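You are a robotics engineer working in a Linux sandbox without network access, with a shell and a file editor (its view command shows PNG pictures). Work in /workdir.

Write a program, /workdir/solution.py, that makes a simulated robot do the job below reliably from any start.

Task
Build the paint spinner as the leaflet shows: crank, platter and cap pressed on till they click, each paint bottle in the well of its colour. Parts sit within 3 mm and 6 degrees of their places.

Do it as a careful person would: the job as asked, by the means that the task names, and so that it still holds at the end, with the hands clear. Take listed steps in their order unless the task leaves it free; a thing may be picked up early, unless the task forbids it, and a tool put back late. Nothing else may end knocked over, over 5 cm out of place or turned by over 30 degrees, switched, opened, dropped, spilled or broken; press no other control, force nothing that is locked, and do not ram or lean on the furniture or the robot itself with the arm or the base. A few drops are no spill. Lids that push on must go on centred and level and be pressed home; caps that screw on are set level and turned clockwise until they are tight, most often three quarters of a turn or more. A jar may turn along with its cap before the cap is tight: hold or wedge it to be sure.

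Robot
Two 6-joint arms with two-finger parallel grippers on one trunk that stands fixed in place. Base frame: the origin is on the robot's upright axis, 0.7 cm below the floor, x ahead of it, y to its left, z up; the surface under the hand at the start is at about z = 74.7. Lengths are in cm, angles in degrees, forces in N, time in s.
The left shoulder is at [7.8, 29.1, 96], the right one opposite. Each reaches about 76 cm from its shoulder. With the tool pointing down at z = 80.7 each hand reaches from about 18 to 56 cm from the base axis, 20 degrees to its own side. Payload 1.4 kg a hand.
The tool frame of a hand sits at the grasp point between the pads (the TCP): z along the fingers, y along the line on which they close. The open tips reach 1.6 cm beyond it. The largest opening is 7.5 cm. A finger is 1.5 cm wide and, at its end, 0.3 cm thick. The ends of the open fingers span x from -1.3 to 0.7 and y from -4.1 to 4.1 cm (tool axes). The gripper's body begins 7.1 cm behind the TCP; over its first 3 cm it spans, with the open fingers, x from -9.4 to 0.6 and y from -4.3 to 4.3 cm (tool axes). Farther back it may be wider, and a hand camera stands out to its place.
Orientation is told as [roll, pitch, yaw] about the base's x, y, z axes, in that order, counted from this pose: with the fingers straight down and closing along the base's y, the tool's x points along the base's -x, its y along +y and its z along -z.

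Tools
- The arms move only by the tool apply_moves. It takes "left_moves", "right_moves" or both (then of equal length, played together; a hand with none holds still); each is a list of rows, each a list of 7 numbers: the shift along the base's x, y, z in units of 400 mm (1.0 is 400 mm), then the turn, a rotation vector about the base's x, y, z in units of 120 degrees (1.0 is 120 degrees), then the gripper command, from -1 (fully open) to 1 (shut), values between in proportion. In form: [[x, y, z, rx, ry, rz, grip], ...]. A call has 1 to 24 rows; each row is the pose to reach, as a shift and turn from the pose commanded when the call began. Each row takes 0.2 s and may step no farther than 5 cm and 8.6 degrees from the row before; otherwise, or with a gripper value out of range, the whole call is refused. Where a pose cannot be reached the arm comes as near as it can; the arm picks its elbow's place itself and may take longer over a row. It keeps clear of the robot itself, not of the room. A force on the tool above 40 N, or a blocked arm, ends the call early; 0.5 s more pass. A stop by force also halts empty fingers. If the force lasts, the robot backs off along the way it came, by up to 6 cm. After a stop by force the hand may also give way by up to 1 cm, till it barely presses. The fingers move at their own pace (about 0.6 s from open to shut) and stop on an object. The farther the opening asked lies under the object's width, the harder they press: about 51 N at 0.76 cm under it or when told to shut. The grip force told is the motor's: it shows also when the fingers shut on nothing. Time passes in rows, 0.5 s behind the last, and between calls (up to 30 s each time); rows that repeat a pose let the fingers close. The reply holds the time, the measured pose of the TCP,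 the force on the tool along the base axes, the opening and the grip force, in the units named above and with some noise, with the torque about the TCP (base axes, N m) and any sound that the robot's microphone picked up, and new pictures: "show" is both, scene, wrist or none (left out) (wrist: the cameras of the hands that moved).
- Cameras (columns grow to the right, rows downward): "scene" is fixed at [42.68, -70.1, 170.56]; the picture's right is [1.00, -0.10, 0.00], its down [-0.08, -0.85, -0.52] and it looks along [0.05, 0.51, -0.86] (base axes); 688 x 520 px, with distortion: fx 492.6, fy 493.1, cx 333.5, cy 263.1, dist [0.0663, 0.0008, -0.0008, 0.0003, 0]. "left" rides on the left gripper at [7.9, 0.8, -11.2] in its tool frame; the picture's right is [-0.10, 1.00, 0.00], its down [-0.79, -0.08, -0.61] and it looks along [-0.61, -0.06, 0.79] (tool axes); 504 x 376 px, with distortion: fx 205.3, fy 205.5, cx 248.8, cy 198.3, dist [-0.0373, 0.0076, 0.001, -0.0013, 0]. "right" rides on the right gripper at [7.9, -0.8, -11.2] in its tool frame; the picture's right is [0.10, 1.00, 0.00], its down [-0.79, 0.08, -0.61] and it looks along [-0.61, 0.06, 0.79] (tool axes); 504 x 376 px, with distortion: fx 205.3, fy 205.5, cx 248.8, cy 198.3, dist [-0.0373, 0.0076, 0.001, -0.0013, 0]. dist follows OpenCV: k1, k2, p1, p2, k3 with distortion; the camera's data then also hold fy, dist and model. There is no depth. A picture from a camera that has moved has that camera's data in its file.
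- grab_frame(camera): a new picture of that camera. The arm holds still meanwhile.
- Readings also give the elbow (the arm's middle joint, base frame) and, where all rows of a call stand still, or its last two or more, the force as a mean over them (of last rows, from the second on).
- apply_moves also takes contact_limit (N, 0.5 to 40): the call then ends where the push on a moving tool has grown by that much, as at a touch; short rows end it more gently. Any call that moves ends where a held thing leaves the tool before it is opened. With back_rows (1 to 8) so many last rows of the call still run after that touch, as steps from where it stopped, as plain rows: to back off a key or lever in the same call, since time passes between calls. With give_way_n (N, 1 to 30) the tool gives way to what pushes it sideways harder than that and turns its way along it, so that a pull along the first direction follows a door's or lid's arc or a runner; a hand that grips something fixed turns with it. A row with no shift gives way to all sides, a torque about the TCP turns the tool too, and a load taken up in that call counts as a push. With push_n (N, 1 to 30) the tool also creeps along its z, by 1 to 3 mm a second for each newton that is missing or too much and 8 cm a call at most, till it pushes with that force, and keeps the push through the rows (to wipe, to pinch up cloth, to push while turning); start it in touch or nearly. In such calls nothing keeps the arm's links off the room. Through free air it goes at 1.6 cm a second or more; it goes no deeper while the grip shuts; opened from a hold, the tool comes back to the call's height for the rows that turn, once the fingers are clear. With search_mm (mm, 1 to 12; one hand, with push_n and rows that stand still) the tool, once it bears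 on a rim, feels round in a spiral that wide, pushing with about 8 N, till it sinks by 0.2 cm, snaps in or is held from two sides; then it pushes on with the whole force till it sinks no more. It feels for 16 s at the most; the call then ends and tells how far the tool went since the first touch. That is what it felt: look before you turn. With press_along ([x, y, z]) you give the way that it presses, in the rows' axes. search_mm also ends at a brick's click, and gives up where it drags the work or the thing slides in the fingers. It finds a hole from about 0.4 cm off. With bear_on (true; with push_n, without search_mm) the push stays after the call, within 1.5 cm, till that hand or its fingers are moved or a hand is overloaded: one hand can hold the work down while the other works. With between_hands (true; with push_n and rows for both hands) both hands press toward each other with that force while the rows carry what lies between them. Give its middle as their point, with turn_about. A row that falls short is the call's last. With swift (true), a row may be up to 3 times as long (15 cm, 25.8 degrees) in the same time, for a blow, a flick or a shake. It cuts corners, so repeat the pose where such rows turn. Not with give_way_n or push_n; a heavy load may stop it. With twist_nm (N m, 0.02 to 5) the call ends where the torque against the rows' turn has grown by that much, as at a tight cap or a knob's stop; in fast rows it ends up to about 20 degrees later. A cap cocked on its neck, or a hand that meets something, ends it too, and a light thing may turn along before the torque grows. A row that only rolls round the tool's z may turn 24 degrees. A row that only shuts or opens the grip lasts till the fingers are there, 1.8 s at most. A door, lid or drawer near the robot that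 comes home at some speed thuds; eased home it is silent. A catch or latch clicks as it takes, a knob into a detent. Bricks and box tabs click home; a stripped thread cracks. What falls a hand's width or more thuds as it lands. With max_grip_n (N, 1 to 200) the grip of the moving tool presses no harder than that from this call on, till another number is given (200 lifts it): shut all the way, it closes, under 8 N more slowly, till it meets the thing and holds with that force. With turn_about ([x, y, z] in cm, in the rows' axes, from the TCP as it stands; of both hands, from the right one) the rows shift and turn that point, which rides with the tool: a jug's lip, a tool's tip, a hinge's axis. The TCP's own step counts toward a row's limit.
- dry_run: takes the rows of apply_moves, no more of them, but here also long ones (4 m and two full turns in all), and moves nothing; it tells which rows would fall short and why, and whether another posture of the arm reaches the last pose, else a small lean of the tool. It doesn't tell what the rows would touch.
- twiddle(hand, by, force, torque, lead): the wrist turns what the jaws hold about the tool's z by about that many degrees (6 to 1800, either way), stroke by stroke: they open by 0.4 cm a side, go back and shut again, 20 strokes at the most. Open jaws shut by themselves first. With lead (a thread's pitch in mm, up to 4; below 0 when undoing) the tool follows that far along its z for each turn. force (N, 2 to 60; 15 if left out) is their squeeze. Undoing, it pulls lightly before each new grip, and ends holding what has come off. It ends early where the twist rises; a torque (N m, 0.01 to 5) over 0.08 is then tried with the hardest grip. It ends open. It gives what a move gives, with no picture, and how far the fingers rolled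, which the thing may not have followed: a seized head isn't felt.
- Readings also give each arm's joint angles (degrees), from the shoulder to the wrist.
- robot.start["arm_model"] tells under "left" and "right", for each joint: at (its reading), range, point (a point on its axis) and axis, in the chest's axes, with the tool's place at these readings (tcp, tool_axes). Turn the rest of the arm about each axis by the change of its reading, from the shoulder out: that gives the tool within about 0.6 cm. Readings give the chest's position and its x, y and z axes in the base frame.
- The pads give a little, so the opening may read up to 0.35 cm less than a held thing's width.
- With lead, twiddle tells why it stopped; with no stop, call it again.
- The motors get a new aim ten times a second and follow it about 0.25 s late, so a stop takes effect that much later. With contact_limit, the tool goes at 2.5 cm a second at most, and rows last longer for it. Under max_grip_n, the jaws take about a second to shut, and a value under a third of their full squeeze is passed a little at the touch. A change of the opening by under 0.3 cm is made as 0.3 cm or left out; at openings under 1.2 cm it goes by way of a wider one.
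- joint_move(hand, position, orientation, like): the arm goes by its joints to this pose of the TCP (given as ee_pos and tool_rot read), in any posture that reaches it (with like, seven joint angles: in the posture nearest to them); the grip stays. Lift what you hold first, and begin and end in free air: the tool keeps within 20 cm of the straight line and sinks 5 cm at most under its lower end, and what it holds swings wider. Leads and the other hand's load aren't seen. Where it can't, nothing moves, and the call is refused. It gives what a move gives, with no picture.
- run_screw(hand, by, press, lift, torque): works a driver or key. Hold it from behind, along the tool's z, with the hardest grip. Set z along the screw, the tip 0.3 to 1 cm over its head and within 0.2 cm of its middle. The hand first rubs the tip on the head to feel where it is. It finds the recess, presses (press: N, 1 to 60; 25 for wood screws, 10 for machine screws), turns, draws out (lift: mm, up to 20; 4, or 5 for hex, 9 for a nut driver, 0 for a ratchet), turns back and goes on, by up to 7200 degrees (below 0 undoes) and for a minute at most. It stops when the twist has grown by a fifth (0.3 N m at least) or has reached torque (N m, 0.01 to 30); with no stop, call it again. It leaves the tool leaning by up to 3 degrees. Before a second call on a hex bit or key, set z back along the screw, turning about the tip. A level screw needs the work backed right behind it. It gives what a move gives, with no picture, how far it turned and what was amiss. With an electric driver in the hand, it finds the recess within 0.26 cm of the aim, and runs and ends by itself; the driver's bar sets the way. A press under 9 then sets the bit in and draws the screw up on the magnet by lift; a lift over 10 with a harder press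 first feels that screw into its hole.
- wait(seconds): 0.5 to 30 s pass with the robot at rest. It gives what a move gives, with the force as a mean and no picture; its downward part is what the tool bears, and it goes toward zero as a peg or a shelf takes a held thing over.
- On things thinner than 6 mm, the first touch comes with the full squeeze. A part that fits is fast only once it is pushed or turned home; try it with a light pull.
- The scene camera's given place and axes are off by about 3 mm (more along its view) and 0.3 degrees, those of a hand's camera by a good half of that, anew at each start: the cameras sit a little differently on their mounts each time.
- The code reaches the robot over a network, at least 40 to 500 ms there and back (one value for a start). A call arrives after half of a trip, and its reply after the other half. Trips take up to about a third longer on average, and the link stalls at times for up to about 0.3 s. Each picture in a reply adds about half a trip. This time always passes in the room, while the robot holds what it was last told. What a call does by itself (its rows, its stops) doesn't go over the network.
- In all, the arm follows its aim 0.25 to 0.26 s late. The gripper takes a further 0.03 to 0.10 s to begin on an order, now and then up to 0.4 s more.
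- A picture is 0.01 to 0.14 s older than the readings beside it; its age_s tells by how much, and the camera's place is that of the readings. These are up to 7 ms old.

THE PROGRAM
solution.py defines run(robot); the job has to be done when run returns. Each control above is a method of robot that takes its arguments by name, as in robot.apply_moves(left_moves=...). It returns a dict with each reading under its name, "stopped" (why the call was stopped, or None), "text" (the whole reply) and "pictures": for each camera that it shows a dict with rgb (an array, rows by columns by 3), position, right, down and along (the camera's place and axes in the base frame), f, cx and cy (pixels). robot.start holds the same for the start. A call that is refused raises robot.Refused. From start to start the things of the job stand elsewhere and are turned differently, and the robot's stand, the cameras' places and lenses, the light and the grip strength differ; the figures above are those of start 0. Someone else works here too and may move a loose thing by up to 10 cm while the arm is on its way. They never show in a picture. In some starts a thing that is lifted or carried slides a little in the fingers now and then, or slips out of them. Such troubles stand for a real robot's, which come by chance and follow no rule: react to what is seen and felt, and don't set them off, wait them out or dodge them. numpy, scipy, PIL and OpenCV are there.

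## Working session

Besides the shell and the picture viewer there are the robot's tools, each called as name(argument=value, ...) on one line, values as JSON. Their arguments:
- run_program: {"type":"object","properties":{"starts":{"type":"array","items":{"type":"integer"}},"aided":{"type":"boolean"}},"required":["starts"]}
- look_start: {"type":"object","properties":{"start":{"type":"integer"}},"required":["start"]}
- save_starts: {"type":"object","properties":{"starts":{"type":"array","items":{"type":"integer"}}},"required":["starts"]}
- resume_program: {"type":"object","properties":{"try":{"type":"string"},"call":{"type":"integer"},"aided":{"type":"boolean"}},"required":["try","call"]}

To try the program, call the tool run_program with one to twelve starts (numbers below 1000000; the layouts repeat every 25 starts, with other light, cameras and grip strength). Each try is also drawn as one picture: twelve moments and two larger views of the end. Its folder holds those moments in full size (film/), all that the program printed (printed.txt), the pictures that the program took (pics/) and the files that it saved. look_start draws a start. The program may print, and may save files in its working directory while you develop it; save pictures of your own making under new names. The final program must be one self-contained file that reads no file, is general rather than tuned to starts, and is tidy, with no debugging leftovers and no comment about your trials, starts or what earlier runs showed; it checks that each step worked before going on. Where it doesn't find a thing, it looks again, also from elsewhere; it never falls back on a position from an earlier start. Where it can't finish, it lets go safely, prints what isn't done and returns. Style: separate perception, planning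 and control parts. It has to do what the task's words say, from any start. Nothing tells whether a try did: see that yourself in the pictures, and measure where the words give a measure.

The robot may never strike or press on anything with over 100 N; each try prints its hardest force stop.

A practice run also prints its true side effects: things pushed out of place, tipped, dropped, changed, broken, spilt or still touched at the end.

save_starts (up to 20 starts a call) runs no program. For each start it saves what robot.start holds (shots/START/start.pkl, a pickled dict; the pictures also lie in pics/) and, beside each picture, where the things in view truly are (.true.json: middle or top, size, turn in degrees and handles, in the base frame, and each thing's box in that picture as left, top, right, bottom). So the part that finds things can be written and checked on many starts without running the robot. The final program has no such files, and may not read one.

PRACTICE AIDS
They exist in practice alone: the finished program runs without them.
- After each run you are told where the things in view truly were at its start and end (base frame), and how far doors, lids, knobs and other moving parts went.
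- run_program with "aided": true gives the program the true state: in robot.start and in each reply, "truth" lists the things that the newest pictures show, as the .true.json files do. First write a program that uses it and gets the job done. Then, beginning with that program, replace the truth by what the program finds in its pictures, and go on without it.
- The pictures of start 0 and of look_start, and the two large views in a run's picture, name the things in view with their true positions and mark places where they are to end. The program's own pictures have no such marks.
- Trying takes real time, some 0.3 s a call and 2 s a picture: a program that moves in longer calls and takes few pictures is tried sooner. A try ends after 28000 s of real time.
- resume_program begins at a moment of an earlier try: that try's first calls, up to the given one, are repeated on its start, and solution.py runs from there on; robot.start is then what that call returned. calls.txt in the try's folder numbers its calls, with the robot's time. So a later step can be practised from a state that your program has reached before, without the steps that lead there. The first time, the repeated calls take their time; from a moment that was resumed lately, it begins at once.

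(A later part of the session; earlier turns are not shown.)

```bash
cd /workdir && cat src/g_grasp.py src/h_control.py
```

```text
# =====================================================================
# Planning: grips, and ways from where a part lies to its seat
# =====================================================================

class Grip:
    """A tool pose in a part's frame: the point lies between the pads, inset from the fingertips."""

    def __init__(self, point, width, lean, spin=0.0, tilt=0.0, inset=0.6, cost=0.0):
        rotation = rot(EZ * spin) @ rot(EX * tilt) @ rot(-EY * lean) @ DOWN
        self.tool = pose(rotation, vec(*point) - rotation[:, 2] * (FINGER_TIP - inset))
        self.point, self.width, self.cost = vec(*point), width, cost


class Job:
    """A part's seat on the base, how far above it the part begins to engage, and how to hold the part."""

    def __init__(self, seat, entry, grips, squeeze=200):
        self.seat, self.entry, self.grips, self.squeeze = pose(None, seat), entry, grips, squeeze


LEANS = (-20, -10, 0, 10, 18, 25, 30, 35, 40, 45, 50, 55, 60, 65, 70, 80, 90, 100, 110, 120, 130)


def shaft_grips(height, width, **options):
    return [Grip((0, 0, height), width, lean, **options) for lean in LEANS]


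def on_axle(colour, height):
    return vec(AXLE_X[colour], AXLE_Y, height)


JOBS = {
    "red gear": Job(on_axle("red", 2.1), 4.0, shaft_grips(3.0, 1.56) + shaft_grips(4.5, 1.56, cost=1.0)),
    "yellow gear": Job(on_axle("yellow", 2.1), 2.4, shaft_grips(2.05, 1.73)),
    "blue gear": Job(on_axle("blue", 2.1), 4.0, shaft_grips(2.6, 1.76) + shaft_grips(3.6, 1.76, cost=1.0)),
    BRIDGE: Job(vec(np.mean(POST_X), AXLE_Y, POST_TOP), 3.75,
                [Grip((-1, 0, 0.28), 4.96, lean, spin, tilt, 0.75, (tilt / 8) ** 2)
                 for lean in range(-20, 46, 5) for spin in (0, 180) for tilt in (-10, -5, 0, 5, 10)]),
    CRANK: Job(on_axle("blue", 6.43), 1.5,
               [Grip((KNOB_X, 0, 3.3), 1.6, lean, spin, inset=0.45) for lean in LEANS for spin in (90, 270)]),
    GUARD: Job(on_axle("red", 5.55), 3.15,
               [Grip((0, side * 6.7, 3.0), 0.3, lean, 0, -side * 4.4, cost=((lean - 23) / 25) ** 2)
                for lean in range(0, 56, 5) for side in (1, -1)]),
    PLATTER: Job(on_axle("red", 7.43), 1.3, shaft_grips(2.9, 1.2)),
    CAP: Job(on_axle("red", 9.38), 1.65, shaft_grips(1.4, 2.56)),
    **{name: Job(vec(WELL_X[KINDS[name].colour], WELL_Y, DECK), 1.65,
                 shaft_grips(4.4, 3.02) + shaft_grips(6.4, 1.82, inset=0.45, cost=2.0), 20) for name in BOTTLES},
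}
SPINS = np.arange(0, 360, 10)
OPEN_TO_TAKE, OPEN_TO_LEAVE = 1.8, 1.2


def variants(name, place):
    """The poses that are all the same to a gripper."""
    if not KINDS[name].round:
        return np.array([place])
    return np.array([place @ spun(heading(place[2, :2]) + spin) for spin in SPINS])


def seats(scene, name):
    seat = scene.place(BASE) @ JOBS[name].seat
    return np.array([seat @ spun(spin) for spin in ((0,) if name == BRIDGE else SPINS)])


def shortfall(value, wanted):
    return np.clip(1 - value / wanted, 0, None) ** 2


def rate(scene, model, name, tools, lift, gaps=None):
    """The cost of each tool pose (poses, grips): infinite where out of reach or, given the gaps, in collision."""
    q, margin = model.joints_for(tools)
    margin = np.minimum(margin, model.joints_for(pose(None, EZ * lift) @ tools)[1] + 2)
    slant = np.degrees(np.arccos(np.clip(-tools[..., 2, 2], -1, 1)))
    cost = 4 * shortfall(margin, 16) + ((slant - 10) / 40) ** 2 + 0.3 * (q[..., 5] / 90) ** 2 + 0.2 * (q[..., 4] / 45) ** 2
    if name != CARD:
        cost += 10 * tools[..., 2, 1] ** 2
    cost[margin < 3] = np.inf
    for column, gap in enumerate(gaps or ()):
        rows = np.isfinite(cost[:, column])
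        if rows.any():
            points = hand_points(gap)
            tips, bulk = (clearance(scene, tools[rows, column], points[pick], name)
                          for pick in (points[:, 2] > -0.5, points[:, 2] <= -0.5))
            cost[rows, column] += np.where(np.minimum(tips, bulk) < 0, np.inf, 4 * shortfall(tips, 0.6) + 6 * shortfall(bulk, 1.4))
    return cost


def free_spots(scene, name, area):
    """Level, empty places within the area of the kit where a part can be put down."""
    radius = np.linalg.norm(KINDS[name].shape.points[:, :2], axis=1).max() + 1.0
    disc = np.concatenate([ring(circle(int(5 * r) + 1) * r, 0) for r in np.arange(radius, 0, -0.9)])
    grid = np.array([(x, y, scene.table + level) for x in range(24, 64, 2) for y in range(-50, 51, 2)
                     for level in (0, BOARD_TOP) if cv2.pointPolygonTest(area, (x, y), True) > radius - 1.5])
    room = distances(scene, grid[:, None] + disc + EZ * 0.6, name)
    return grid[(room.min(1) > 0.3) & (room.max(1) < 0.9)]


class Transfer:
    """One carry: this arm takes the part with this grip, for its seat or for a spot on the way."""

    def __init__(self, cost, model, grip, take, spot):
        self.cost, self.model, self.grip, self.take, self.spot = cost, model, grip, take, spot


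class TransferPlanner:
    def __init__(self, scene, models, name, area):
        self.scene, self.models, self.name, self.area = scene, models, name, area
        self.job = JOBS[name]
        self.grips = np.array([grip.tool for grip in self.job.grips])

    def _rate(self, poses, lift, opening=None):
        """Costs by (arm, pose, grip)."""
        gaps = opening and [grip.width + opening for grip in self.job.grips]
        return np.array([rate(self.scene, model, self.name, poses[:, None] @ self.grips, lift, gaps)
                         for model in self.models]) + [grip.cost / 2 for grip in self.job.grips]

    def _rests(self, spot):
        """For each way to rest at a spot, its poses."""
        kind = KINDS[self.name]
        if kind.round:
            return [variants(self.name, pose(None, spot))]
        middle = pose(None, -kind.shape.middle)
        return [np.array([shifted(spun(spin) @ pose(stance[:3, :3], EZ * apply(stance, kind.shape.middle)[2]) @ middle, spot)
                          for spin in SPINS]) for stance in kind.stances[self.name == CRANK:]]

    def _via(self, poses, from_source, to_seat, opening=None):
        """The cheapest way over one rest: cost, first arm, pose and first grip."""
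        there = self._rate(poses, 2.0, opening)
        onward = (there + to_seat[:, None]).min((0, 2))
        total = there + from_source[:, None] + (onward.min() if KINDS[self.name].round else onward[:, None])
        return (total.min() + 3.0, *np.unravel_index(total.argmin(), total.shape))

    def plan(self, tool=None):
        """The first carry of the cheapest way, favouring the tool's present attitude; None if there is none."""
        sources = variants(self.name, self.scene.place(self.name))
        takes = sources[:, None] @ self.grips
        at_source = self._rate(sources, 2.0, OPEN_TO_TAKE)
        if tool is not None:
            at_source -= 1.0 * (np.einsum("pgij,ij->pg", takes[..., :3, :3], tool[:3, :3]) > 2.98)
        from_source = at_source.min(1)
        to_seat = self._rate(seats(self.scene, self.name), self.job.entry + 1, OPEN_TO_LEAVE).min(1)
        direct = from_source + to_seat
        cost, (arm, grip), spot = direct.min(), np.unravel_index(direct.argmin(), direct.shape), None
        if cost > from_source.min() + to_seat.min() + 3.0:
            rests = [poses for spot in free_spots(self.scene, self.name, self.area) for poses in self._rests(spot)]
            rough = [self._via(poses, from_source, to_seat)[0] for poses in rests]
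            for k in np.argsort(rough)[:60]:
                if rough[k] > cost - 0.5:
                    break
                way = self._via(rests[k], from_source, to_seat, OPEN_TO_TAKE)
                if way[0] < cost:
                    cost, arm, grip, spot = way[0], way[1], way[3], rests[k][way[2]]
        if not np.isfinite(cost):
            return None
        return Transfer(cost, self.models[arm], self.job.grips[grip], takes[at_source[arm, :, grip].argmin(), grip], spot)


def meshing_spin(scene, name):
    """The turn on the base at which a gear's teeth fall between those of the gear before it."""
    before = GEARS[GEARS.index(name) - 1]
    return 180 + (180 - heading(scene.mounted[before][:3, 0]) * TEETH[before]) / TEETH[name]


def choose_seat(scene, model, name, held, width):
    """The pose on the base that suits the part as it sits in the hand; None if none is in reach."""
    job = JOBS[name]
    spins = np.arange(0, 360, 5.0)
    if name == BRIDGE:
        spins = vec(0)
    elif name in GEARS[1:]:
        spins = meshing_spin(scene, name) + np.arange(TEETH[name]) * KINDS[name].period
    poses = np.array([job.seat @ spun(spin) for spin in spins])
    cost = rate(scene, model, name, (scene.place(BASE) @ poses @ inv(held))[:, None], job.entry + 1, [width + OPEN_TO_LEAVE])
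    return poses[cost.argmin()] if np.isfinite(cost.min()) else None


# =====================================================================
# Control: one arm, in true (calibrated) poses
# =====================================================================

class Link:
    """The robot and its latest readings."""

    def __init__(self, robot):
        self.robot, self.readings = robot, dict(robot.start)
        self.tints = {camera: [] for camera in (*HANDS, "scene")}
        self.clicks = 0

    def move(self, **arguments):
        reply = self.robot.apply_moves(**arguments)
        DEV.reply(arguments, reply)  #DEV
        self.readings.update(reply)
        self.clicks += "click" in reply["text"]
        return reply

    def picture(self, camera):
        reply = self.robot.grab_frame(camera=camera)
        DEV.reply(camera, reply)  #DEV
        return Picture(reply["pictures"][camera], self.tints[camera])


class Arm:
    def __init__(self, link, hand):
        self.link, self.hand = link, hand
        first = Picture(link.robot.start["pictures"][hand], link.tints[hand])
        self.model = ArmModel(hand, inv(self.reading) @ first.told)
        self.command, self.opening = self.reading, FULL_OPENING
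        self.parked = False

    def read(self, name):
        return self.link.readings[f"{self.hand}_{name}"]

    @property
    def reading(self):
        turn = Rotation.from_euler("xyz", self.read("tool_rot"), degrees=True).as_matrix()
        return pose(turn @ DOWN, self.read("ee_pos"))

    @property
    def joints(self):
        return solve_joints(self.hand, self.reading)[0]

    @property
    def tool(self):
        return self.model.tool_at(self.joints)

    @property
    def gap(self):
        return self.read("finger_gap")

    def picture(self):
        picture, tool = self.link.picture(self.hand), self.tool
        picture.camera = tool @ self.model.mount
        picture.hand = [(fingers_shape(self.gap), tool), (PALM, tool)]
        return picture

    def _play(self, aims, **options):
        """Sends commanded poses as rows; tells whether they all ran without a stop."""
        grip = float(np.clip(1 - 2 * self.opening / FULL_OPENING, -1, 1))
        for first in range(0, len(aims), 24):
            chunk = aims[first:first + 24]
            steps = [difference(self.command, aim) for aim in chunk]
            rows = [[*map(float, shift / 40), *map(float, turn / 120), grip] for shift, turn in steps]
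            stopped = self.link.move(**{f"{self.hand}_moves": rows}, **options)["stopped"]
            if stopped or "push_n" in options:
                last = min([self.command] + chunk, key=lambda aim: stride(aim, self.reading, 1.0))
                self.command = pose(last[:3, :3], self.reading[:3, 3])
                return not stopped
            self.command = chunk[-1]
        return True

    def follow(self, path, pace=4.0, **options):
        """Goes through joint postures at a pace in cm a row, gently at both ends."""
        aims = [self.command] + [arm_points(self.hand, q)[2] for q in path]
        marks = np.cumsum([0] + [stride(a, b, pace) + 1e-9 for a, b in zip(aims, aims[1:])])
        steps = np.ones(math.ceil(marks[-1]))
        steps = np.concatenate([[0.3, 0.65], steps[1:], [0.65, 0.3]]) if len(steps) > 1 else steps
        stations = np.interp(np.cumsum(steps) / steps.sum() * marks[-1], marks, np.arange(len(aims)))
        index = np.minimum(stations.astype(int), len(aims) - 2)
        return self._play([blend(aims[k], aims[k + 1], at - k) for k, at in zip(index, stations)], **options)

    def glide(self, goal, pace=1.5, **options):
        """Goes to a tool pose on a straight line."""
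        start = self.tool
        count = math.ceil(stride(start, goal, 1.5) + 1e-6)
        path = [nearest_joints(self.model, blend(start, goal, (k + 1) / count)) for k in range(count)]
        return self.follow(path, pace, **options)

    def trim(self):
        """In free air: takes the lag of the joints into the estimate of the commanded pose."""
        self.command = blend(self.command, self.reading, 1.0 if stride(self.command, self.reading, 0.5) > 1 else 0.5)

    def settle(self, goal, tolerance, tries=3):
        """Goes to a tool pose in free air, and corrects what the soft joints leave over."""
        goal = self.model.tool_at(nearest_joints(self.model, goal))
        for _ in range(tries):
            self.glide(goal)
            self.trim()
            if norm(difference(self.tool, goal)[0]) < tolerance:
                return

    def relax(self):
        """Raises the command till the hand no longer presses down."""
        for _ in range(5):
            if self.read("ft_force")[2] < 4:
                return
            self._play([shifted(self.command, EZ * min(self.read("ft_force")[2] / 25, 1.5))])
            self.command[:3, 3] = self.reading[:3, 3]

    def set_opening(self, opening, **options):
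        self.opening = min(opening, FULL_OPENING)
        self._play([self.command] * 3, **options)


def stride(a, b, pace):
    """How many rows lie between two poses at a pace in cm a row."""
    shift, turn = difference(a, b)
    return max(norm(shift) / pace, norm(turn) / min(7.5, 3 + 3 * pace))
```

```bash
cd /workdir && cat src/i_task.py src/z_dev.py mk.sh; ls dev runs
```

```text
# =====================================================================
# Control: moving about and looking
# =====================================================================

class Trouble(Exception):
    """A step did not work."""


class Load:
    """A part in a hand, and its pose in the tool frame."""

    def __init__(self, arm, name, grip, held):
        self.arm, self.name, self.grip, self.held = arm, name, grip, held
        self.gap = arm.gap

    @property
    def place(self):
        return self.arm.tool @ self.held

    def tool_for(self, place):
        return place @ inv(self.held)


# Views of the base for calibrating an arm: place along the base, distance, turn and lean.
CALIBRATION_VIEWS = ((0, 32, 0, 10), (-5, 24, 50, 20), (4, 22, 25, 45), (0, 22, 0, 0), (-4, 22, -25, 40), (5, 24, -50, 15))


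class Bench:
    """Both arms and what they know of the table."""

    def __init__(self, robot):
        self.link, self.scene = Link(robot), Scene()
        self.arms = [Arm(self.link, hand) for hand in HANDS]
        self.load, self.area = None, None

    def travel(self, arm, goal):
        for other in self.arms:
            if other is not arm:
                self.park(other)
        self._go(arm, goal)

    def _go(self, arm, goal):
        arm.parked, points, without = False, hand_points(arm.gap), ()
        if self.load and self.load.arm is arm:
            own = KINDS[self.load.name].shape.points
            points, without = np.concatenate([points, apply(self.load.held, own[::len(own) // 150 + 1])]), (self.load.name,)
        for _ in range(3):
            done = arm.follow(plan_path(self.scene, arm.model, arm.tool, goal, points, *without), 3.0 if without else 4.0)
            arm.trim()
            if done:
                return
        raise Trouble(f"the {arm.hand} arm is blocked")

    def park(self, arm):
        if not arm.parked:
            self._go(arm, arm.model.tool_at(PARKED[arm.hand]))
            arm.parked = True

    def tour(self, arm, turn=0.0):
        pictures = []
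        for goal in survey_poses(arm.model, self.scene.table, turn):
            self.travel(arm, goal)
            pictures.append(arm.picture())
        return pictures

    def look_at(self, arm, target, distance, turn=0.0, lean=10.0):
        goal = look_pose(arm.model, target, distance, turn, lean, self.scene.table + CRUISE_HEIGHT + 2.5)
        if goal is not None:
            self.travel(arm, goal)
        return arm.picture()

    def _spot_base(self, arm):
        """Finds the base roughly, with an arm that is not yet calibrated."""
        for target in ((50, 5), (50, -10), (50, 20), (62, 5), (38, 5)):
            if self.scene.find(BASE, [self.look_at(arm, vec(*target, self.scene.table), 40)], tilt=4.0):
                self.scene.loose[BASE] = levelled(self.scene.loose[BASE], self.scene.table)
                return
        if not self.scene.find(BASE, [self.link.picture("scene")]):
            raise Trouble("the base is not in sight")

    def _sight_base(self, arm):
        """Fits the arm's errors to views of the base; gives the sightings if they agree."""
        base, sightings, pictures = self.scene.loose[BASE], [], []
        for along, *way in CALIBRATION_VIEWS:
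            pictures.append(self.look_at(arm, apply(base, (along, 0, DECK)), *way))
            view = self.scene.view(pictures[-1], BASE)
            fit = fit_thing(view, BASE, base, (1, 1, 1, 4, 4, 4), (30, 20, 12, 7, 4, 3, 2)[bool(sightings):],
                            pose(None, arm.tool[:3, 3]))
            DEV.fit('calib', view, BASE, fit)  #DEV
            if fit.good(0.55, 120):
                sightings.append((arm.joints, base @ inv(fit.place) @ view.camera, fit.covariance))
                fit_errors(arm.model, sightings)
        fit_mount(arm.model, pictures)
        return sightings if len(sightings) >= 4 and fit_errors(arm.model, sightings).max() < 5 else None

    def calibrate(self, arm, first):
        for attempt in range(4):
            arm.model.errors[:] = 0
            if first or attempt:
                self._spot_base(arm)
            sightings = self._sight_base(arm)
            if sightings:
                if first or attempt:
                    self.scene.loose[BASE] = settle_frame(arm.model, sightings, self.scene.loose[BASE], first)
                    self.scene.table = self.scene.loose[BASE][2, 3]
                DEV.note('errors', arm.hand, arm.model.errors, DEV.err(BASE, self.scene.loose[BASE]))  #DEV
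                return
        raise Trouble(f"the {arm.hand} arm's views of the base do not agree")

    def survey(self):
        pictures = []
        for arm in self.arms:
            self.calibrate(arm, not pictures)
            pictures += self.tour(arm)
        DEV.dump('survey', (self.scene.table, self.scene.loose, [(p.data, p.camera, p.hand[0][1]) for p in pictures], self.link.tints, DEV.truth))  #DEV
        for name in (*PARTS, *BOARDS):
            self.scene.find(name, pictures)
            DEV.compare(name, self.scene.place(name))  #DEV
        self.area = kit_area(self.scene)

    def seek(self, name):
        """Looks for a lost thing: where it last was, then all over the table."""
        last = self.scene.loose.pop(name, None) if name != BASE else self.scene.loose[BASE]
        arms = self.arms if last is None or last[1, 3] > 0 else self.arms[::-1]
        for turn in (0, 40, -40) if last is not None else ():
            if self.scene.find(name, [self.look_at(arms[0], last[:3, 3], 30, turn)]):
                return
        for turn in (0, 18):
            for arm in arms:
                if self.scene.find(name, self.tour(arm, turn) + [self.link.picture("scene")]):
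                    return
        raise Trouble(f"the {name} is not in sight")

    def spot(self, name, picture):
        """Brings the pose of a thing and of its neighbours up to date."""
        if not self.scene.track(name, picture):
            self.seek(name)
            return False
        return True

    def sight_base(self, picture):
        """Fits the base in a close picture."""
        scene, tool = self.scene, picture.hand[0][1]
        view, expected = scene.view(picture, BASE), levelled(scene.loose[BASE], scene.table)
        fit = fit_thing(view, BASE, expected, (0.4, 0.4, 0.12, 0.25, 0.25, 1.0), (9, 5, 3, 2), pose(None, tool[:3, 3]))
        DEV.fit('base', view, BASE, fit)  #DEV
        if fit.good(0.55, 50):
            scene.loose[BASE] = fit.place
            return True
        return False

    def sight_load(self, picture, loose=1.0):
        """Fits the held part in a picture."""
        load = self.load
        view, pivot = self.scene.view(picture, load.name), load.arm.tool @ pose(None, EZ * 0.8)
        fit = fit_thing(view, load.name, load.place, vec(0.3, 0.15, 0.3, 3, 6, 4) * loose, (9, 5, 3, 2), pivot)
        DEV.fit('held', view, load.name, fit)  #DEV
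        DEV.note('   held change', *difference(load.held, inv(load.arm.tool) @ fit.place), 'grip point', apply(inv(load.arm.tool) @ fit.place, load.grip.point))  #DEV
        if fit.good(0.65, 30):
            load.held = inv(load.arm.tool) @ fit.place
        self.scene.loose[load.name] = load.place
        return fit.good(0.65, 30)


# =====================================================================
# Control: the job, step by step
# =====================================================================

class Builder(Bench):
    def approach(self, name):
        """Brings an open hand over the part, and plans the carry from a close look."""
        scene, arm, fresh = self.scene, None, False
        for _ in range(7):
            if name not in scene.loose:
                self.seek(name)
            planner = TransferPlanner(scene, [each.model for each in self.arms], name, self.area)
            plan = planner.plan(arm.tool if arm else None)
            if plan is None:
                raise Trouble(f"no grip on the {name} is in reach")
            DEV.note('plan', name, plan.model.hand, plan.cost, 'slant', angle_between(plan.take[:3, 2], -EZ), plan.model.joints_for(plan.take)[0], None if plan.spot is None else plan.spot[:3, 3])  #DEV
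            arm, hover = self.arms[HANDS.index(plan.model.hand)], shifted(plan.take, EZ * 5.5)
            if fresh and stride(arm.tool, arm.model.tool_at(nearest_joints(arm.model, hover)), 1.0) < 2:
                return arm, plan
            if arm.opening < FULL_OPENING:
                arm.set_opening(FULL_OPENING)
            self.travel(arm, hover)
            fresh = self.spot(name, arm.picture())
        raise Trouble(f"the {name} does not stay put")

    def take(self, name):
        arm, plan = self.approach(name)
        arm.set_opening(plan.grip.width + OPEN_TO_TAKE)
        arm.settle(shifted(plan.take, EZ * 4.5), 0.3)
        if not arm.glide(shifted(plan.take, EZ * 0.2), contact_limit=7):
            arm.settle(shifted(plan.take, EZ * 5.5), 0.5)
            raise Trouble(f"the hand met something on its way to the {name}")
        arm.settle(plan.take, 0.15)
        arm.set_opening(0, max_grip_n=JOBS[name].squeeze)
        self.load = Load(arm, name, plan.grip, inv(arm.tool) @ self.scene.loose[name])
        if abs(arm.gap - plan.grip.width) > 0.5:
            raise Trouble(f"the fingers did not close on the {name}")
        arm.settle(shifted(arm.tool, EZ * 3), 0.5)
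        if not self.sight_load(arm.picture()):
            raise Trouble(f"the {name} is not seen in the hand")
        return plan

    def release(self):
        load, self.load = self.load, None
        self.scene.loose[load.name] = load.place
        load.arm.set_opening(load.arm.gap + OPEN_TO_LEAVE)
        load.arm.settle(shifted(load.arm.tool, EZ * 5), 0.5)

    def put_down(self, spot):
        load = self.load
        self.travel(load.arm, load.tool_for(shifted(spot, EZ * 1.5)))
        load.arm.glide(load.tool_for(shifted(spot, EZ * -0.5)), 0.3, contact_limit=4)
        self.release()

    def miss(self, seat):
        """Where the held part is, from its seat, in the axes of the base."""
        return (inv(self.scene.place(BASE)) @ self.load.place)[:3, 3] - seat[:3, 3]

    def over(self, seat, height):
        return self.load.tool_for(self.scene.place(BASE) @ shifted(seat, EZ * height))

    def sight(self):
        picture = self.load.arm.picture()
        if not self.sight_load(picture, 0.6):
            raise Trouble(f"the {self.load.name} is not seen in the hand")
        if not self.sight_base(picture):
            raise Trouble("the base is not where it was")

    def insert(self):
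        load, job = self.load, JOBS[self.load.name]
        arm, name = load.arm, load.name
        seat = choose_seat(self.scene, arm.model, name, load.held, load.gap)
        self.travel(arm, self.over(seat, job.entry + 2.0))
        self.sight()
        arm.settle(self.over(seat, job.entry + 0.6), 0.2)
        self.sight()
        for attempt in range(3):
            arm.settle(self.over(seat, job.entry + 0.4), 0.12, 5)
            DEV.note('hover', self.miss(seat))  #DEV
            arm.glide(self.over(seat, -0.5), 0.25, contact_limit=5)
            DEV.note('touch', self.miss(seat))  #DEV
            self.sight()
            DEV.note('seen', self.miss(seat), DEV.rel(name))  #DEV
            for _ in range(2):
                if self.miss(seat)[2] > 0.25 or name in (CRANK, PLATTER, CAP) and not _:
                    arm._play([arm.command] * 2, push_n=28 if name in (CRANK, PLATTER, CAP) else 8, search_mm=4, press_along=[0, 0, -1])
                    DEV.note('searched', self.miss(seat))  #DEV
                    self.sight()
                    DEV.note('seen', self.miss(seat), DEV.rel(name))  #DEV
            if self.miss(seat)[2] < 0.4:
                break
        arm.relax()
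        self.release()
        picture = arm.picture()
        self.sight_base(picture)
        self.scene.track(name, picture)
        self.scene.mounted[name] = inv(self.scene.place(BASE)) @ self.scene.loose.pop(name)
        DEV.note('MOUNTED', self.scene.mounted[name][:3, 3], DEV.rel(name))  #DEV

    def mount(self, name):
        while True:
            plan = self.take(name)
            if plan.spot is None:
                return self.insert()
            self.put_down(plan.spot)


def run(robot):
    DEV.reply('start', robot.start)  #DEV
    builder = Builder(robot)
    builder.survey()
    for name in JOBS:
        try:
            builder.mount(name)
        except Trouble as trouble:
            DEV.note('TROUBLE', trouble)
            if builder.load:
                builder.release()
import pickle, time, os
np.set_printoptions(precision=2, suppress=True, linewidth=200)
class Dev:
    def __init__(s): s.truth={}; s.calls=0; s.t=0; s.n=0; s.f=None; s.t0=time.time(); s.quiet=False
    def note(s,*a):
        if s.quiet: return
        if s.f is None: s.f=open('log.txt','w')
        print(f'[{s.calls} {s.t:.0f}s]',*[f'{x:.2f}' if isinstance(x,(float,np.floating)) else x for x in a],file=s.f,flush=True)
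    def reply(s,args,r):
        if args!='start': s.calls+=1
        s.t=r.get('time',s.t)
        if r.get('pictures'):
            for t in r.get('truth',[]): s.truth[t['name']]=t
        if isinstance(args,dict):
            h='left' if 'left_moves' in args else 'right'; o={k:v for k,v in args.items() if not k.endswith('_moves')}
            extra={k:v for k,v in r.items() if not k.startswith(('left_','right_','chest','left joints','right joints')) and k not in('time','text','pictures','truth','stopped')}
            if o or r['stopped'] or extra: s.note('  .',h[0],len(args[h+'_moves']),np.array(args[h+'_moves'][-1][:3])*40,{k:v for k,v in o.items() if k!='press_along'},'F',r[h+'_ft_force'],'gap',r[h+'_finger_gap'],r[h+'_grasp_force'],(r['stopped'] or '')[:70],{k[:150]:str(v)[:200] for k,v in extra.items() if not k.startswith('stopped')} or '')
    def dump(s,name,x): pickle.dump(x,open(name+'.pkl','wb'))
    def err(s,name,place):
        t=s.truth.get(name)
        if place is None: return 'MISSING'
        tilt=angle_between(place[:3,2],EZ); c=apply(place,KINDS[name].shape.middle)
        if t is None: return f'at {c} tilt {tilt:.1f}'
        return f"err {c-t['centre']} tilt {tilt:.1f}/{t['tilt']} yaw {wrap(heading(place[:3,0])-t['yaw'],KINDS[name].period or 1e-3):.1f}"
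    def compare(s,name,place): s.note('cmp',name,s.err(name,place))
    def rel(s,name):
        if name not in s.truth or BASE not in s.truth: return ''
        b=s.truth[BASE]; t=s.truth[name]; B=pose(rot(EZ*b['yaw']),[*b['centre'][:2],b['foot_top_z'][0]])
        return f"TRUE {name} {apply(inv(B),[*t['centre'][:2],t['foot_top_z'][0]])} tilt {t['tilt']} yaw {wrap(t['yaw']-b['yaw']):.0f} base {b['centre'][:2]} {b['yaw']}"
    def fit(s,tag,view,name,fit):
        if s.quiet: return
        s.n+=1; s.note(f'fit#{s.n}',tag,name,fit.support,fit.count,'sd',np.sqrt(np.diag(fit.covariance)),s.err(name,fit.place))
        P=view.picture; k=2; im=cv2.resize(P.rgb[:,:,::-1].astype(np.uint8),None,fx=k,fy=k,interpolation=cv2.INTER_CUBIC)
        pts,n,c=view.outline(KINDS[name].shape,fit.place); px=P.project(apply(view.into@fit.place,pts))
        if len(pts):
            off,cl=view.find_edges(px,n,c,3)
            for q,o,w in zip(px,off,cl):
                cv2.circle(im,tuple(int(v*16) for v in ((q+.5)*k-.5)),16,(0,255,0) if w>.3 and abs(o)<1 else (255,0,255) if w>.3 else (255,255,0),-1,cv2.LINE_AA,4)
        im=np.ascontiguousarray(im[::-1,::-1]); cv2.putText(im,f'{s.n} {tag} {name} {fit.support:.2f}',(5,745),0,1,(0,0,255),2)
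        cv2.imwrite(f'fit{s.n:03d}.jpg',im)
DEV=Dev()
#!/bin/bash
# ./mk.sh -> dev build ; ./mk.sh final -> clean build
cd /workdir
if [ "$1" = final ]; then cat src/[a-y]*.py | grep -v '#DEV' > solution.py; else cat src/[a-z]*.py $1 > solution.py; fi
python3 -m py_compile solution.py && rm -rf __pycache__
dev:
ba0.py
ba1.py
ba2.py
col.py
col2.py
crop.py
crop2.py
fs.py
hv.py
kin.py
kin2.py
lg.sh
lib.py
models.py
sheet.py
show.py
t_base.py
t_plan.py
tr.py

runs:
002_start1
004_start8
005_start14
005_start19
005_start8
006_start8
007_start8
008_start0
009_start0
010_start13
010_start15
010_start20
010_start3
010_start5
010_start7
011_start3
```

View /workdir/start0/pics/000_scene.png

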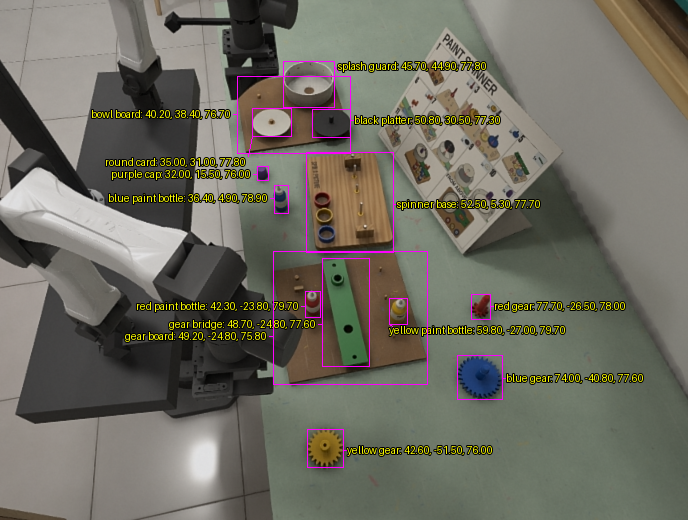

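```bash
cd /workdir && ls runs/011_start3 | grep -v '^fit' ; cat dev/lg.sh dev/fs.py dev/lib.py dev/t_plan.py dev/tr.py; ls exp view pics | head -60
```

```text
calls.txt
film
film.png
log.txt
pics
printed.txt
solution.py
survey.pkl
#!/bin/bash
# lg.sh RUN from to [grep -v pattern]
awk -v a=$2 -v b=$3 '{n=substr($1,2)+0; if(n>=a&&n<=b) print}' /workdir/runs/$1/log.txt | grep -vE "cand|${4:-zzzz}" | sed -E 's/ +/ /g; s/\[ /[/g; s/([^0-9])0\./\1./g; s/spinner //; s/ [0-9]+s\]/]/' | cut -c1-${5:-230}
# fs.py RUN n1,n2,.. cols scale [crop x,y,w,h]
import sys,cv2; sys.path.insert(0,'/workdir/dev')
from show import tile
sc=float(sys.argv[4]); c=eval(sys.argv[5]) if len(sys.argv)>5 else (0,0,1008,752); ims=[]
for n in sys.argv[2].split(','):
    run=sys.argv[1]
    if ':' in n: s,n=n.split(':'); run=run+'_start'+s
    im=cv2.resize(cv2.imread(f'/workdir/runs/{run}/fit{int(n):03d}.jpg')[c[1]:c[1]+c[3],c[0]:c[0]+c[2]],None,fx=sc,fy=sc,interpolation=cv2.INTER_AREA)
    cv2.putText(im,run[9:]+':'+n,(3,15),0,.5,(0,0,255),2); ims.append(im)
cv2.imwrite('/workdir/view/v.png',tile(ims,int(sys.argv[3])))
import os; os.environ['OPENBLAS_NUM_THREADS']='1'
import sys,json,glob; sys.path.insert(0,'/workdir/dev')
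exec(''.join(open(f).read() for f in sorted(glob.glob('/workdir/src/*.py'))))
from tr import truth
from show import tile
DEV.quiet=True
def raw(run,n,c='*'):
    k=[int(l.split()[0]) for l in open(f'/workdir/runs/{run}/calls.txt') if 'grab_frame' in l]; f=sorted(glob.glob(f'/workdir/runs/{run}/pics/*.png'),key=lambda f:int(os.path.basename(f).split('_')[0]))[k.index(n)-len(k)]; d=json.load(open(f[:-3]+'json')); d=d.get('camera',d) if isinstance(d.get('camera'),dict) else d; d['rgb']=cv2.imread(f)[:,:,::-1]; return d
import os; os.environ['OPENBLAS_NUM_THREADS']='1'
import sys; sys.path.insert(0,'/workdir/dev')
exec(open('/workdir/solution.py').read())
from tr import truth
DEV.quiet=True
def scene_of(s,flip=0):
    T=truth(s); sc=Scene(); sc.table=T[BASE]['foot_top_z'][0]
    for n,t in T.items():
        if n not in KINDS: continue
        k=KINDS[n]; st=k.stances[0] if t['tilt']<60 else k.stances[1+flip*(n==CRANK)]
        P=spun(t['yaw'])@st; sc.loose[n]=shifted(P,t['centre']-apply(P,k.shape.middle))
        if t['tilt']<3: sc.loose[n][2,3]=t['foot_top_z'][0]
    return sc
if __name__=='__main__':
  M=[ArmModel(h,pose(None,[7.9,0,-11.2])) for h in HANDS]
  names=eval(sys.argv[1]) if len(sys.argv)>1 else list(JOBS)
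  for s in range(25):
    sc=scene_of(s,s%2); o=[]; t0=time.time()
    if len(sys.argv)>2: sc.loose[BASE]=shifted(sc.loose[BASE],eval(sys.argv[2]))
    area=kit_area(sc)
    for n in JOBS:
        if n in sc.loose and n in names:
            p=TransferPlanner(sc,M,n,area).plan()
            o.append('NONE'.ljust(11) if p is None else f"{p.model.hand[0]}{angle_between(p.take[:3,2],-EZ):.0f}{'' if p.spot is None else 'v'} {p.cost:.1f}".ljust(11))
        elif n in names: o.append('-'.ljust(11))
        sc.loose.pop(n,0); sc.mounted[n]=JOBS[n].seat
    print(f'{s:2d}',*o,round(time.time()-t0))
import json,glob,pickle,numpy as np
def truth(s):
    d={}
    for f in glob.glob(f'/workdir/shots/{s}/pics/*.true.json'):
        for t in json.load(open(f))['things']: d[t['name']]=t
    return d
if __name__=='__main__':
    T=[truth(s) for s in range(25)]
    names=sorted({n for t in T for n in t})
    for n in names:
        print(n)
        for s,t in enumerate(T):
            if n in t:
                q=t[n]; print('  ',s,q['centre'],q['size'],q['yaw'],q['tilt'],q['foot_top_z'],{k:v for k,v in q.items() if k not in('name','centre','size','yaw','tilt','foot_top_z','box')} or '')
exp:
e1.py
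e2.py
e3.py
e4.py
lib0.py

pics:

view:
Dbase.pkl
Dparts.pkl
col.pkl
kin.pkl
leaf.png
sheet0.png
sheet12.png
sheet18.png
sheet24.png
sheet6.png
truth.txt
v.png
```

View /workdir/view/leaf.png

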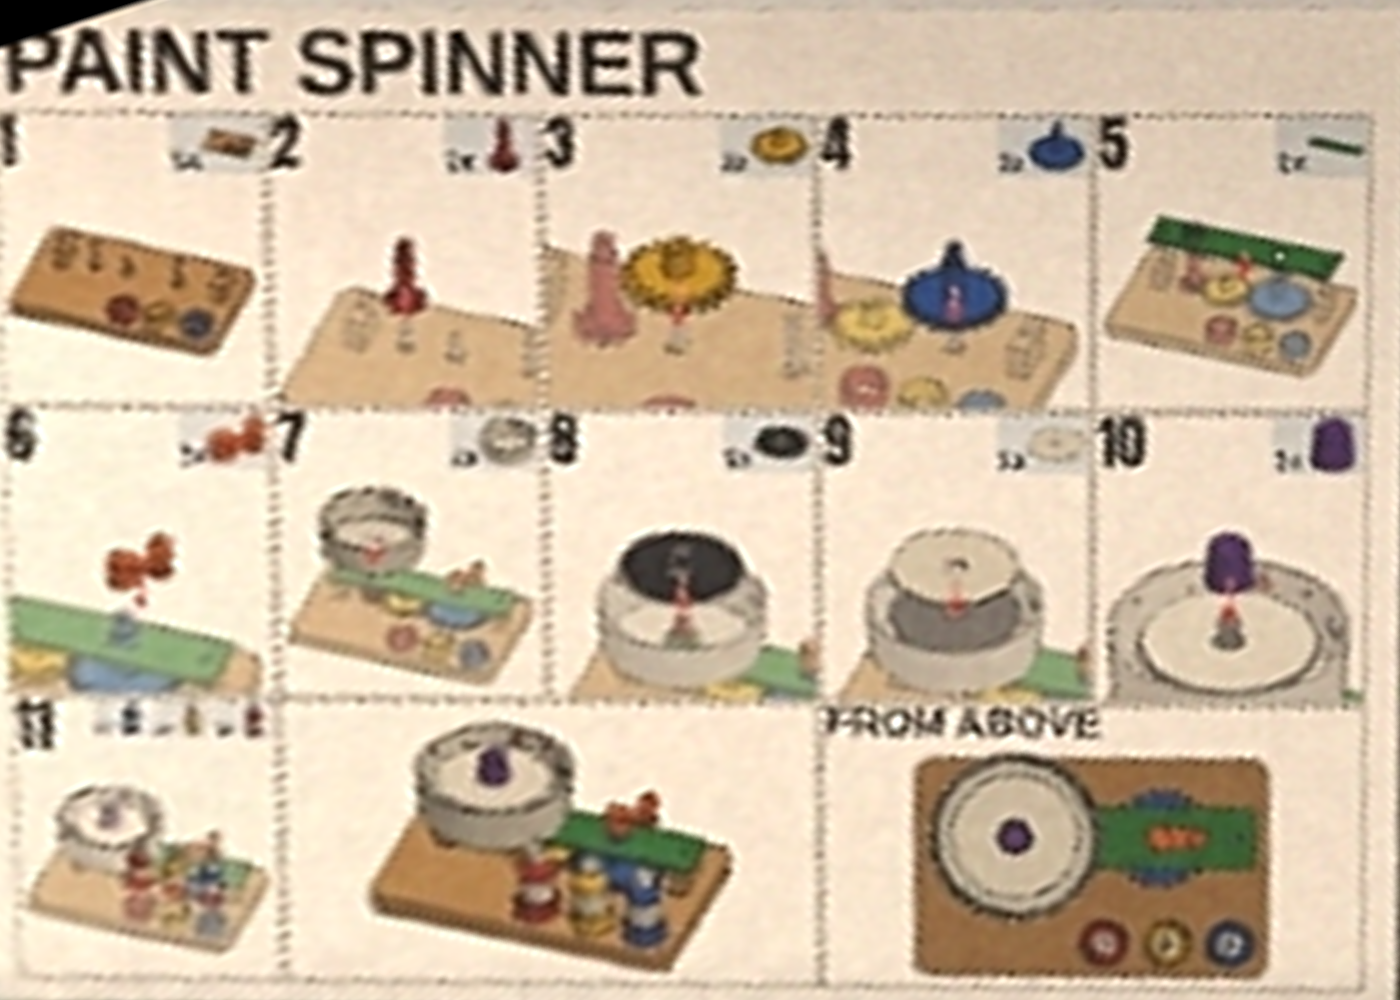

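View /workdir/runs/011_start3/film.png

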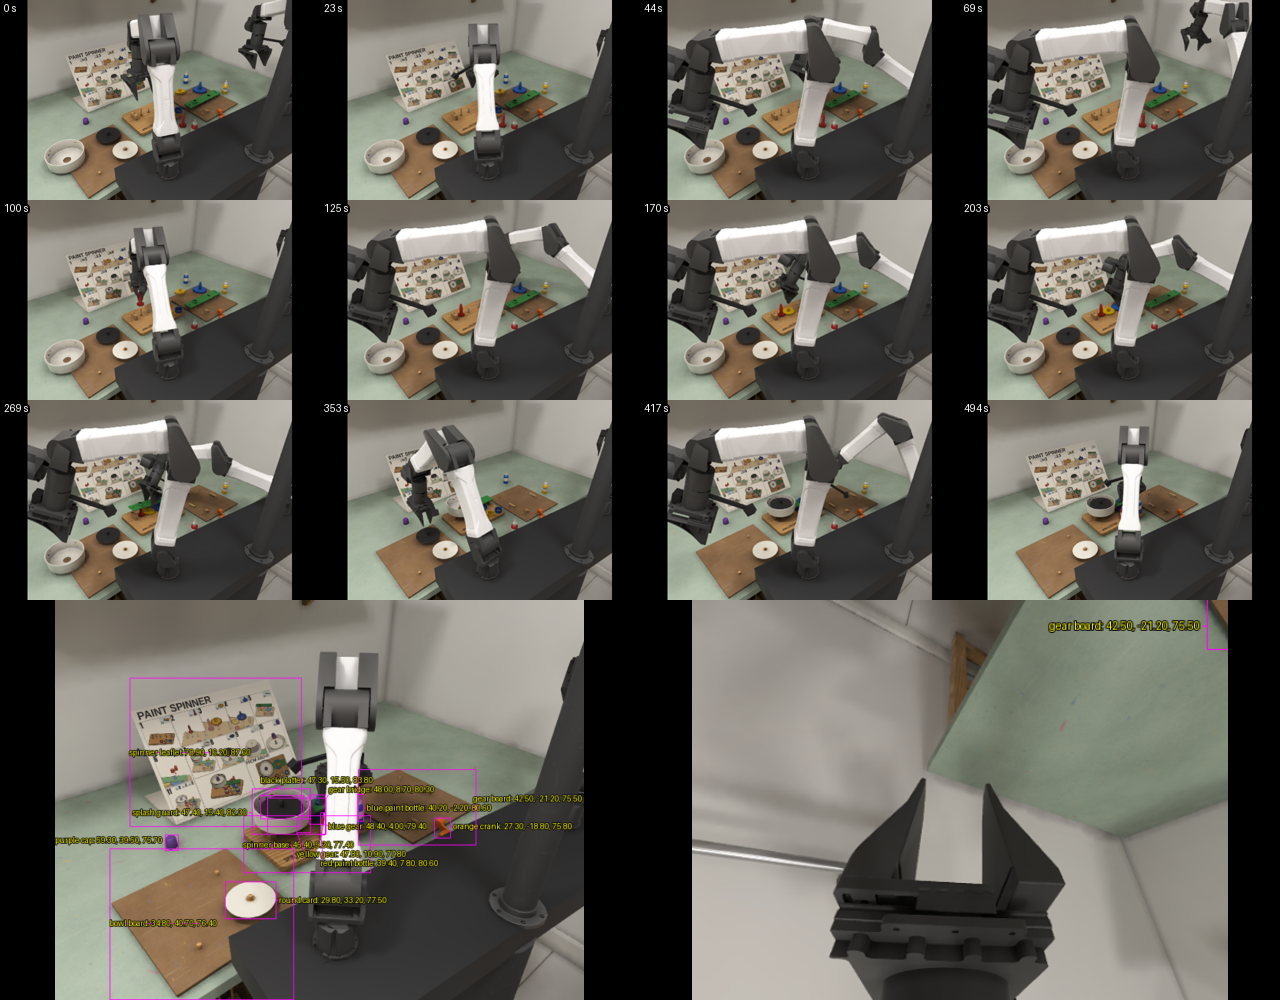

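```bash
cd /workdir && dev/lg.sh 011_start3 40 200 'fit#|held change|cmp' 210 | head -120
```

```text
[44] plan red gear left .00 slant 10.60 [-48.92 33.52 107.48 25.78 -2.69 -3.8 ] None
[47] plan red gear left -1.00 slant 9.83 [-48.6 34.26 105.22 27.86 -.86 3.69] None
[50] . l 6 [.1 -.06 -4.3 ] {'contact_limit': 7} F [-1.2, 1.1, 1.8] gap 3.36 .00 
[52] . l 3 [. . .] {'max_grip_n': 200} F [-2.1, 1.6, 1.0] gap 1.48 51.80 
[59] hover [-.04 .03 4.44]
[60] . l 23 [.01 -.02 -4.94] {'contact_limit': 5} F [1.6, -1.1, 2.5] gap 1.48 52.20 stopped in row 23 (left hand): the force on the tool changed by as muc 
[60] touch [-.02 .07 -.02]
[61] seen [.05 .03 -.04] TRUE red gear [-5.91 2.42 2.1 ] tilt 1 yaw 105 base [45.4, 9.3] -85.0
[64] MOUNTED [-5.95 2.56 1.99] TRUE red gear [-5.9 2.52 2.1 ] tilt 0 yaw 105 base [45.4, 9.3] -85.0
[64] plan yellow gear right .35 slant 16.53 [15.49 58.37 63.13 37.77 -3.62 -10.34] None
[67] plan yellow gear right -.63 slant 16.21 [16.06 59.27 60.97 40.24 -6.12 -11.09] None
[70] . r 6 [-.01 . -4.26] {'contact_limit': 7} F [.3, -.5, .9] gap 3.50 .10 
[72] . r 3 [. . .] {'max_grip_n': 200} F [4.5, .4, 4.0] gap 1.62 52.30 
[79] hover [.08 -.08 2.8 ]
[80] . r 17 [.03 .04 -3.29] {'contact_limit': 5} F [-.4, -.6, -1.1] gap 1.62 51.90 stopped in row 5 (right hand): the force on the tool changed by as muc 
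[80] touch [.03 -.07 2.27]
[81] seen [-.01 -.05 2.27] TRUE yellow gear [-1.39 2.43 4.3 ] tilt 1 yaw -142 base [45.4, 9.3] -85.0
[82] . r 2 [. . .] {'push_n': 8, 'search_mm': 4} F [-6.0, -5.5, 8.4] gap 1.60 51.60 {'the right tool went since the first touch': '[.01, -.01, -.03]'}
[82] searched [-.06 .06 -.34]
[83] seen [.03 -.01 -.05] TRUE yellow gear [-1.39 2.43 2. ] tilt 1 yaw -138 base [45.4, 9.3] -85.0
[91] MOUNTED [-1.54 2.51 2.06] TRUE yellow gear [-1.39 2.43 2.1 ] tilt 0 yaw -136 base [45.4, 9.3] -85.0
[91] plan blue gear right .08 slant 17.37 [2.92 41.83 93.01 23.04 .85 6.07] None
[94] plan blue gear right -.92 slant 17.65 [2.83 40.71 94.67 22.23 .33 5.31] None
[97] . r 6 [.08 -.04 -4.19] {'contact_limit': 7} F [-.9, .2, .7] gap 3.60 .10 
[99] . r 3 [. . .] {'max_grip_n': 200} F [.9, .7, 1.6] gap 1.70 51.60 
[108] hover [-.02 -.01 4.42]
[109] . r 23 [-. -.01 -4.9 ] {'contact_limit': 5} F [-4.5, -3.4, -.6] gap 1.70 51.90 stopped in row 5 (right hand): the force on the tool changed by as muc 
[109] touch [-.07 .06 4.02]
[110] seen [-.09 .18 4.19] TRUE blue gear [5.54 2.53 6.2 ] tilt 1 yaw 35 base [45.4, 9.3] -85.0
[111] . r 2 [. . .] {'push_n': 8, 'search_mm': 4} F [3.6, 4.3, 3.7] gap 1.70 52.00 stopped in row 2 (right hand): it sank and bears again, or is held fro {'the right tool went since the first touch': '[.03, .01
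[111] searched [-.08 .06 -.06]
[112] seen [-.05 .03 -.02] TRUE blue gear [5.53 2.43 2. ] tilt 0 yaw 35 base [45.4, 9.3] -85.0
[115] MOUNTED [5.43 2.57 2. ] TRUE blue gear [5.53 2.43 2.1 ] tilt 0 yaw 35 base [45.4, 9.3] -85.0
[115] plan gear bridge right 1.54 slant 29.70 [7.97 31.53 114.87 27.65 30.28 91.15] None
[118] plan gear bridge right .44 slant 35.01 [6.06 33.38 113.18 28.05 35.61 92.57] None
[121] . r 6 [.06 .01 -4.25] {'contact_limit': 7} F [-1.3, -.5, 1.3] gap 6.76 .10 
[123] . r 3 [. . .] {'max_grip_n': 200} F [-1.9, -1.2, .5] gap 4.92 51.90 
[130] hover [.02 .03 4.22]
[131] . r 22 [-.03 .02 -4.68] {'contact_limit': 5} F [-4.5, -3.2, -1.7] gap 4.92 52.20 stopped in row 8 (right hand): the force on the tool changed by as muc 
[131] touch [.19 -.05 2.63]
[132] seen [-.06 .05 2.67] TRUE gear bridge [.83 2.64 7.5 ] tilt 1 yaw 0 base [45.4, 9.3] -85.0
[133] . r 2 [. . .] {'push_n': 8, 'search_mm': 4} F [1.4, 2.8, 8.0] gap 4.92 51.60 {'the right tool went since the first touch': '[.07, -.06, -.36]'}
[133] searched [-.26 .56 2. ]
[134] seen [-.23 .27 2.03] TRUE gear bridge [.75 2.85 5.8 ] tilt 6 yaw 0 base [45.4, 9.3] -85.0
[135] . r 2 [. . .] {'push_n': 8, 'search_mm': 4} F [-5.6, -6.9, 8.5] gap 4.92 51.90 {'right hand out of reach, approached as far as the arm can': 'row 2 (row 2: the arm is stretched; short by .0 cm and .0 degr
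[135] searched [-.6 .03 1.92]
[136] seen [-.21 .24 1.97] TRUE gear bridge [.75 2.85 5.7 ] tilt 6 yaw 0 base [45.4, 9.3] -85.0
[140] hover [-.02 .08 4.19]
[141] . r 22 [-.03 -. -4.67] {'contact_limit': 5} F [4.6, 3.2, -.4] gap 4.92 51.50 stopped in row 2 (right hand): the force on the tool changed by as muc 
[141] touch [.15 -.08 3.8 ]
[142] seen [.04 -.17 3.55] TRUE gear bridge [.92 2.43 8.3 ] tilt 1 yaw 0 base [45.4, 9.3] -85.0
[143] . r 2 [. . .] {'push_n': 8, 'search_mm': 4} F [-2.2, -2.5, 9.9] gap 4.92 52.00 {'the right tool went since the first touch': '[-.03, .01, -.06]'}
[143] searched [.33 -.22 -.38]
[144] seen [-.05 -.02 .07] TRUE gear bridge [.82 2.44 5. ] tilt 0 yaw 0 base [45.4, 9.3] -85.0
[149] MOUNTED [.76 2.5 5.11] TRUE gear bridge [.82 2.54 5. ] tilt 0 yaw 0 base [45.4, 9.3] -85.0
[149] plan orange crank right 6.15 slant 22.61 [57.69 26.64 136.63 20.62 -20.37 40.57] None
[151] . r 15 [-24.21 -26.98 -4.4 ] {} F [-.1, -1.4, .3] gap 7.50 .10 {'right hand out of reach, approached as far as the arm can': "row 14 (row 14: the arm would meet the robot's body; short by 2.1 cm and .0 de
[152] TROUBLE no grip on the orange crank is in reach
[152] plan splash guard left .24 slant 16.29 [48.26 33.94 103.61 24.13 -5.7 -3.91] None
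[157] plan splash guard left -.77 slant 18.66 [48.31 32.56 107.07 19.78 -6.38 -4.36] None
[160] . l 6 [.03 .05 -4.26] {'contact_limit': 7} F [1.0, .3, 1.4] gap 2.04 .10 
[162] . l 3 [. . .] {'max_grip_n': 200} F [-.1, -.9, .8] gap .30 51.60 
[169] hover [-.05 -.04 3.64]
[170] . l 20 [.03 -.01 -4.11] {'contact_limit': 5} F [-1.0, .9, 3.0] gap .28 51.90 stopped in row 20 (left hand): the force on the tool changed by as muc 
[170] touch [.07 .03 .01]
[171] seen [.08 .01 .04] TRUE splash guard [-5.9 2.52 5.6 ] tilt 0 yaw 43 base [45.4, 9.3] -85.0
[174] MOUNTED [-5.94 2.52 5.54] TRUE splash guard [-5.9 2.52 5.6 ] tilt 0 yaw 43 base [45.4, 9.3] -85.0
[174] plan black platter left .00 slant 8.93 [8.16 32.36 108.55 27.33 -.25 -1.58] None
[177] plan black platter left -.99 slant 8.03 [8.25 32.91 106.51 29.74 .08 1.85] None
[180] . l 6 [.01 .02 -4.31] {'contact_limit': 7} F [.5, .0, 1.3] gap 3.00 .00 
[182] . l 3 [. . .] {'max_grip_n': 200} F [-.1, -.8, .3] gap 1.04 52.10 
[186] TROUBLE the black platter is not seen in the hand
[188] plan purple cap left 6.40 slant 1.16 [6.05 74.33 33.95 70.04 -.57 -99.12] None
[191] plan purple cap left 5.73 slant 2.36 [5.46 75.57 30.72 70.4 1.72 -99.15] None
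[194] . l 5 [1.82 .21 -2.03] {'contact_limit': 7} F [4.8, .3, 1.8] gap 4.38 .10 stopped in row 3 (left hand): the force on the tool changed by as much 
[195] TROUBLE the hand met something on its way to the purple cap
[195] plan blue paint bottle right .42 slant 23.75 [1.62 68.89 40.3 42.33 -.15 4.17] None
[199] plan blue paint bottle right -.51 slant 29.25 [2.02 65.18 47.4 33.46 2.09 8.04] None
```

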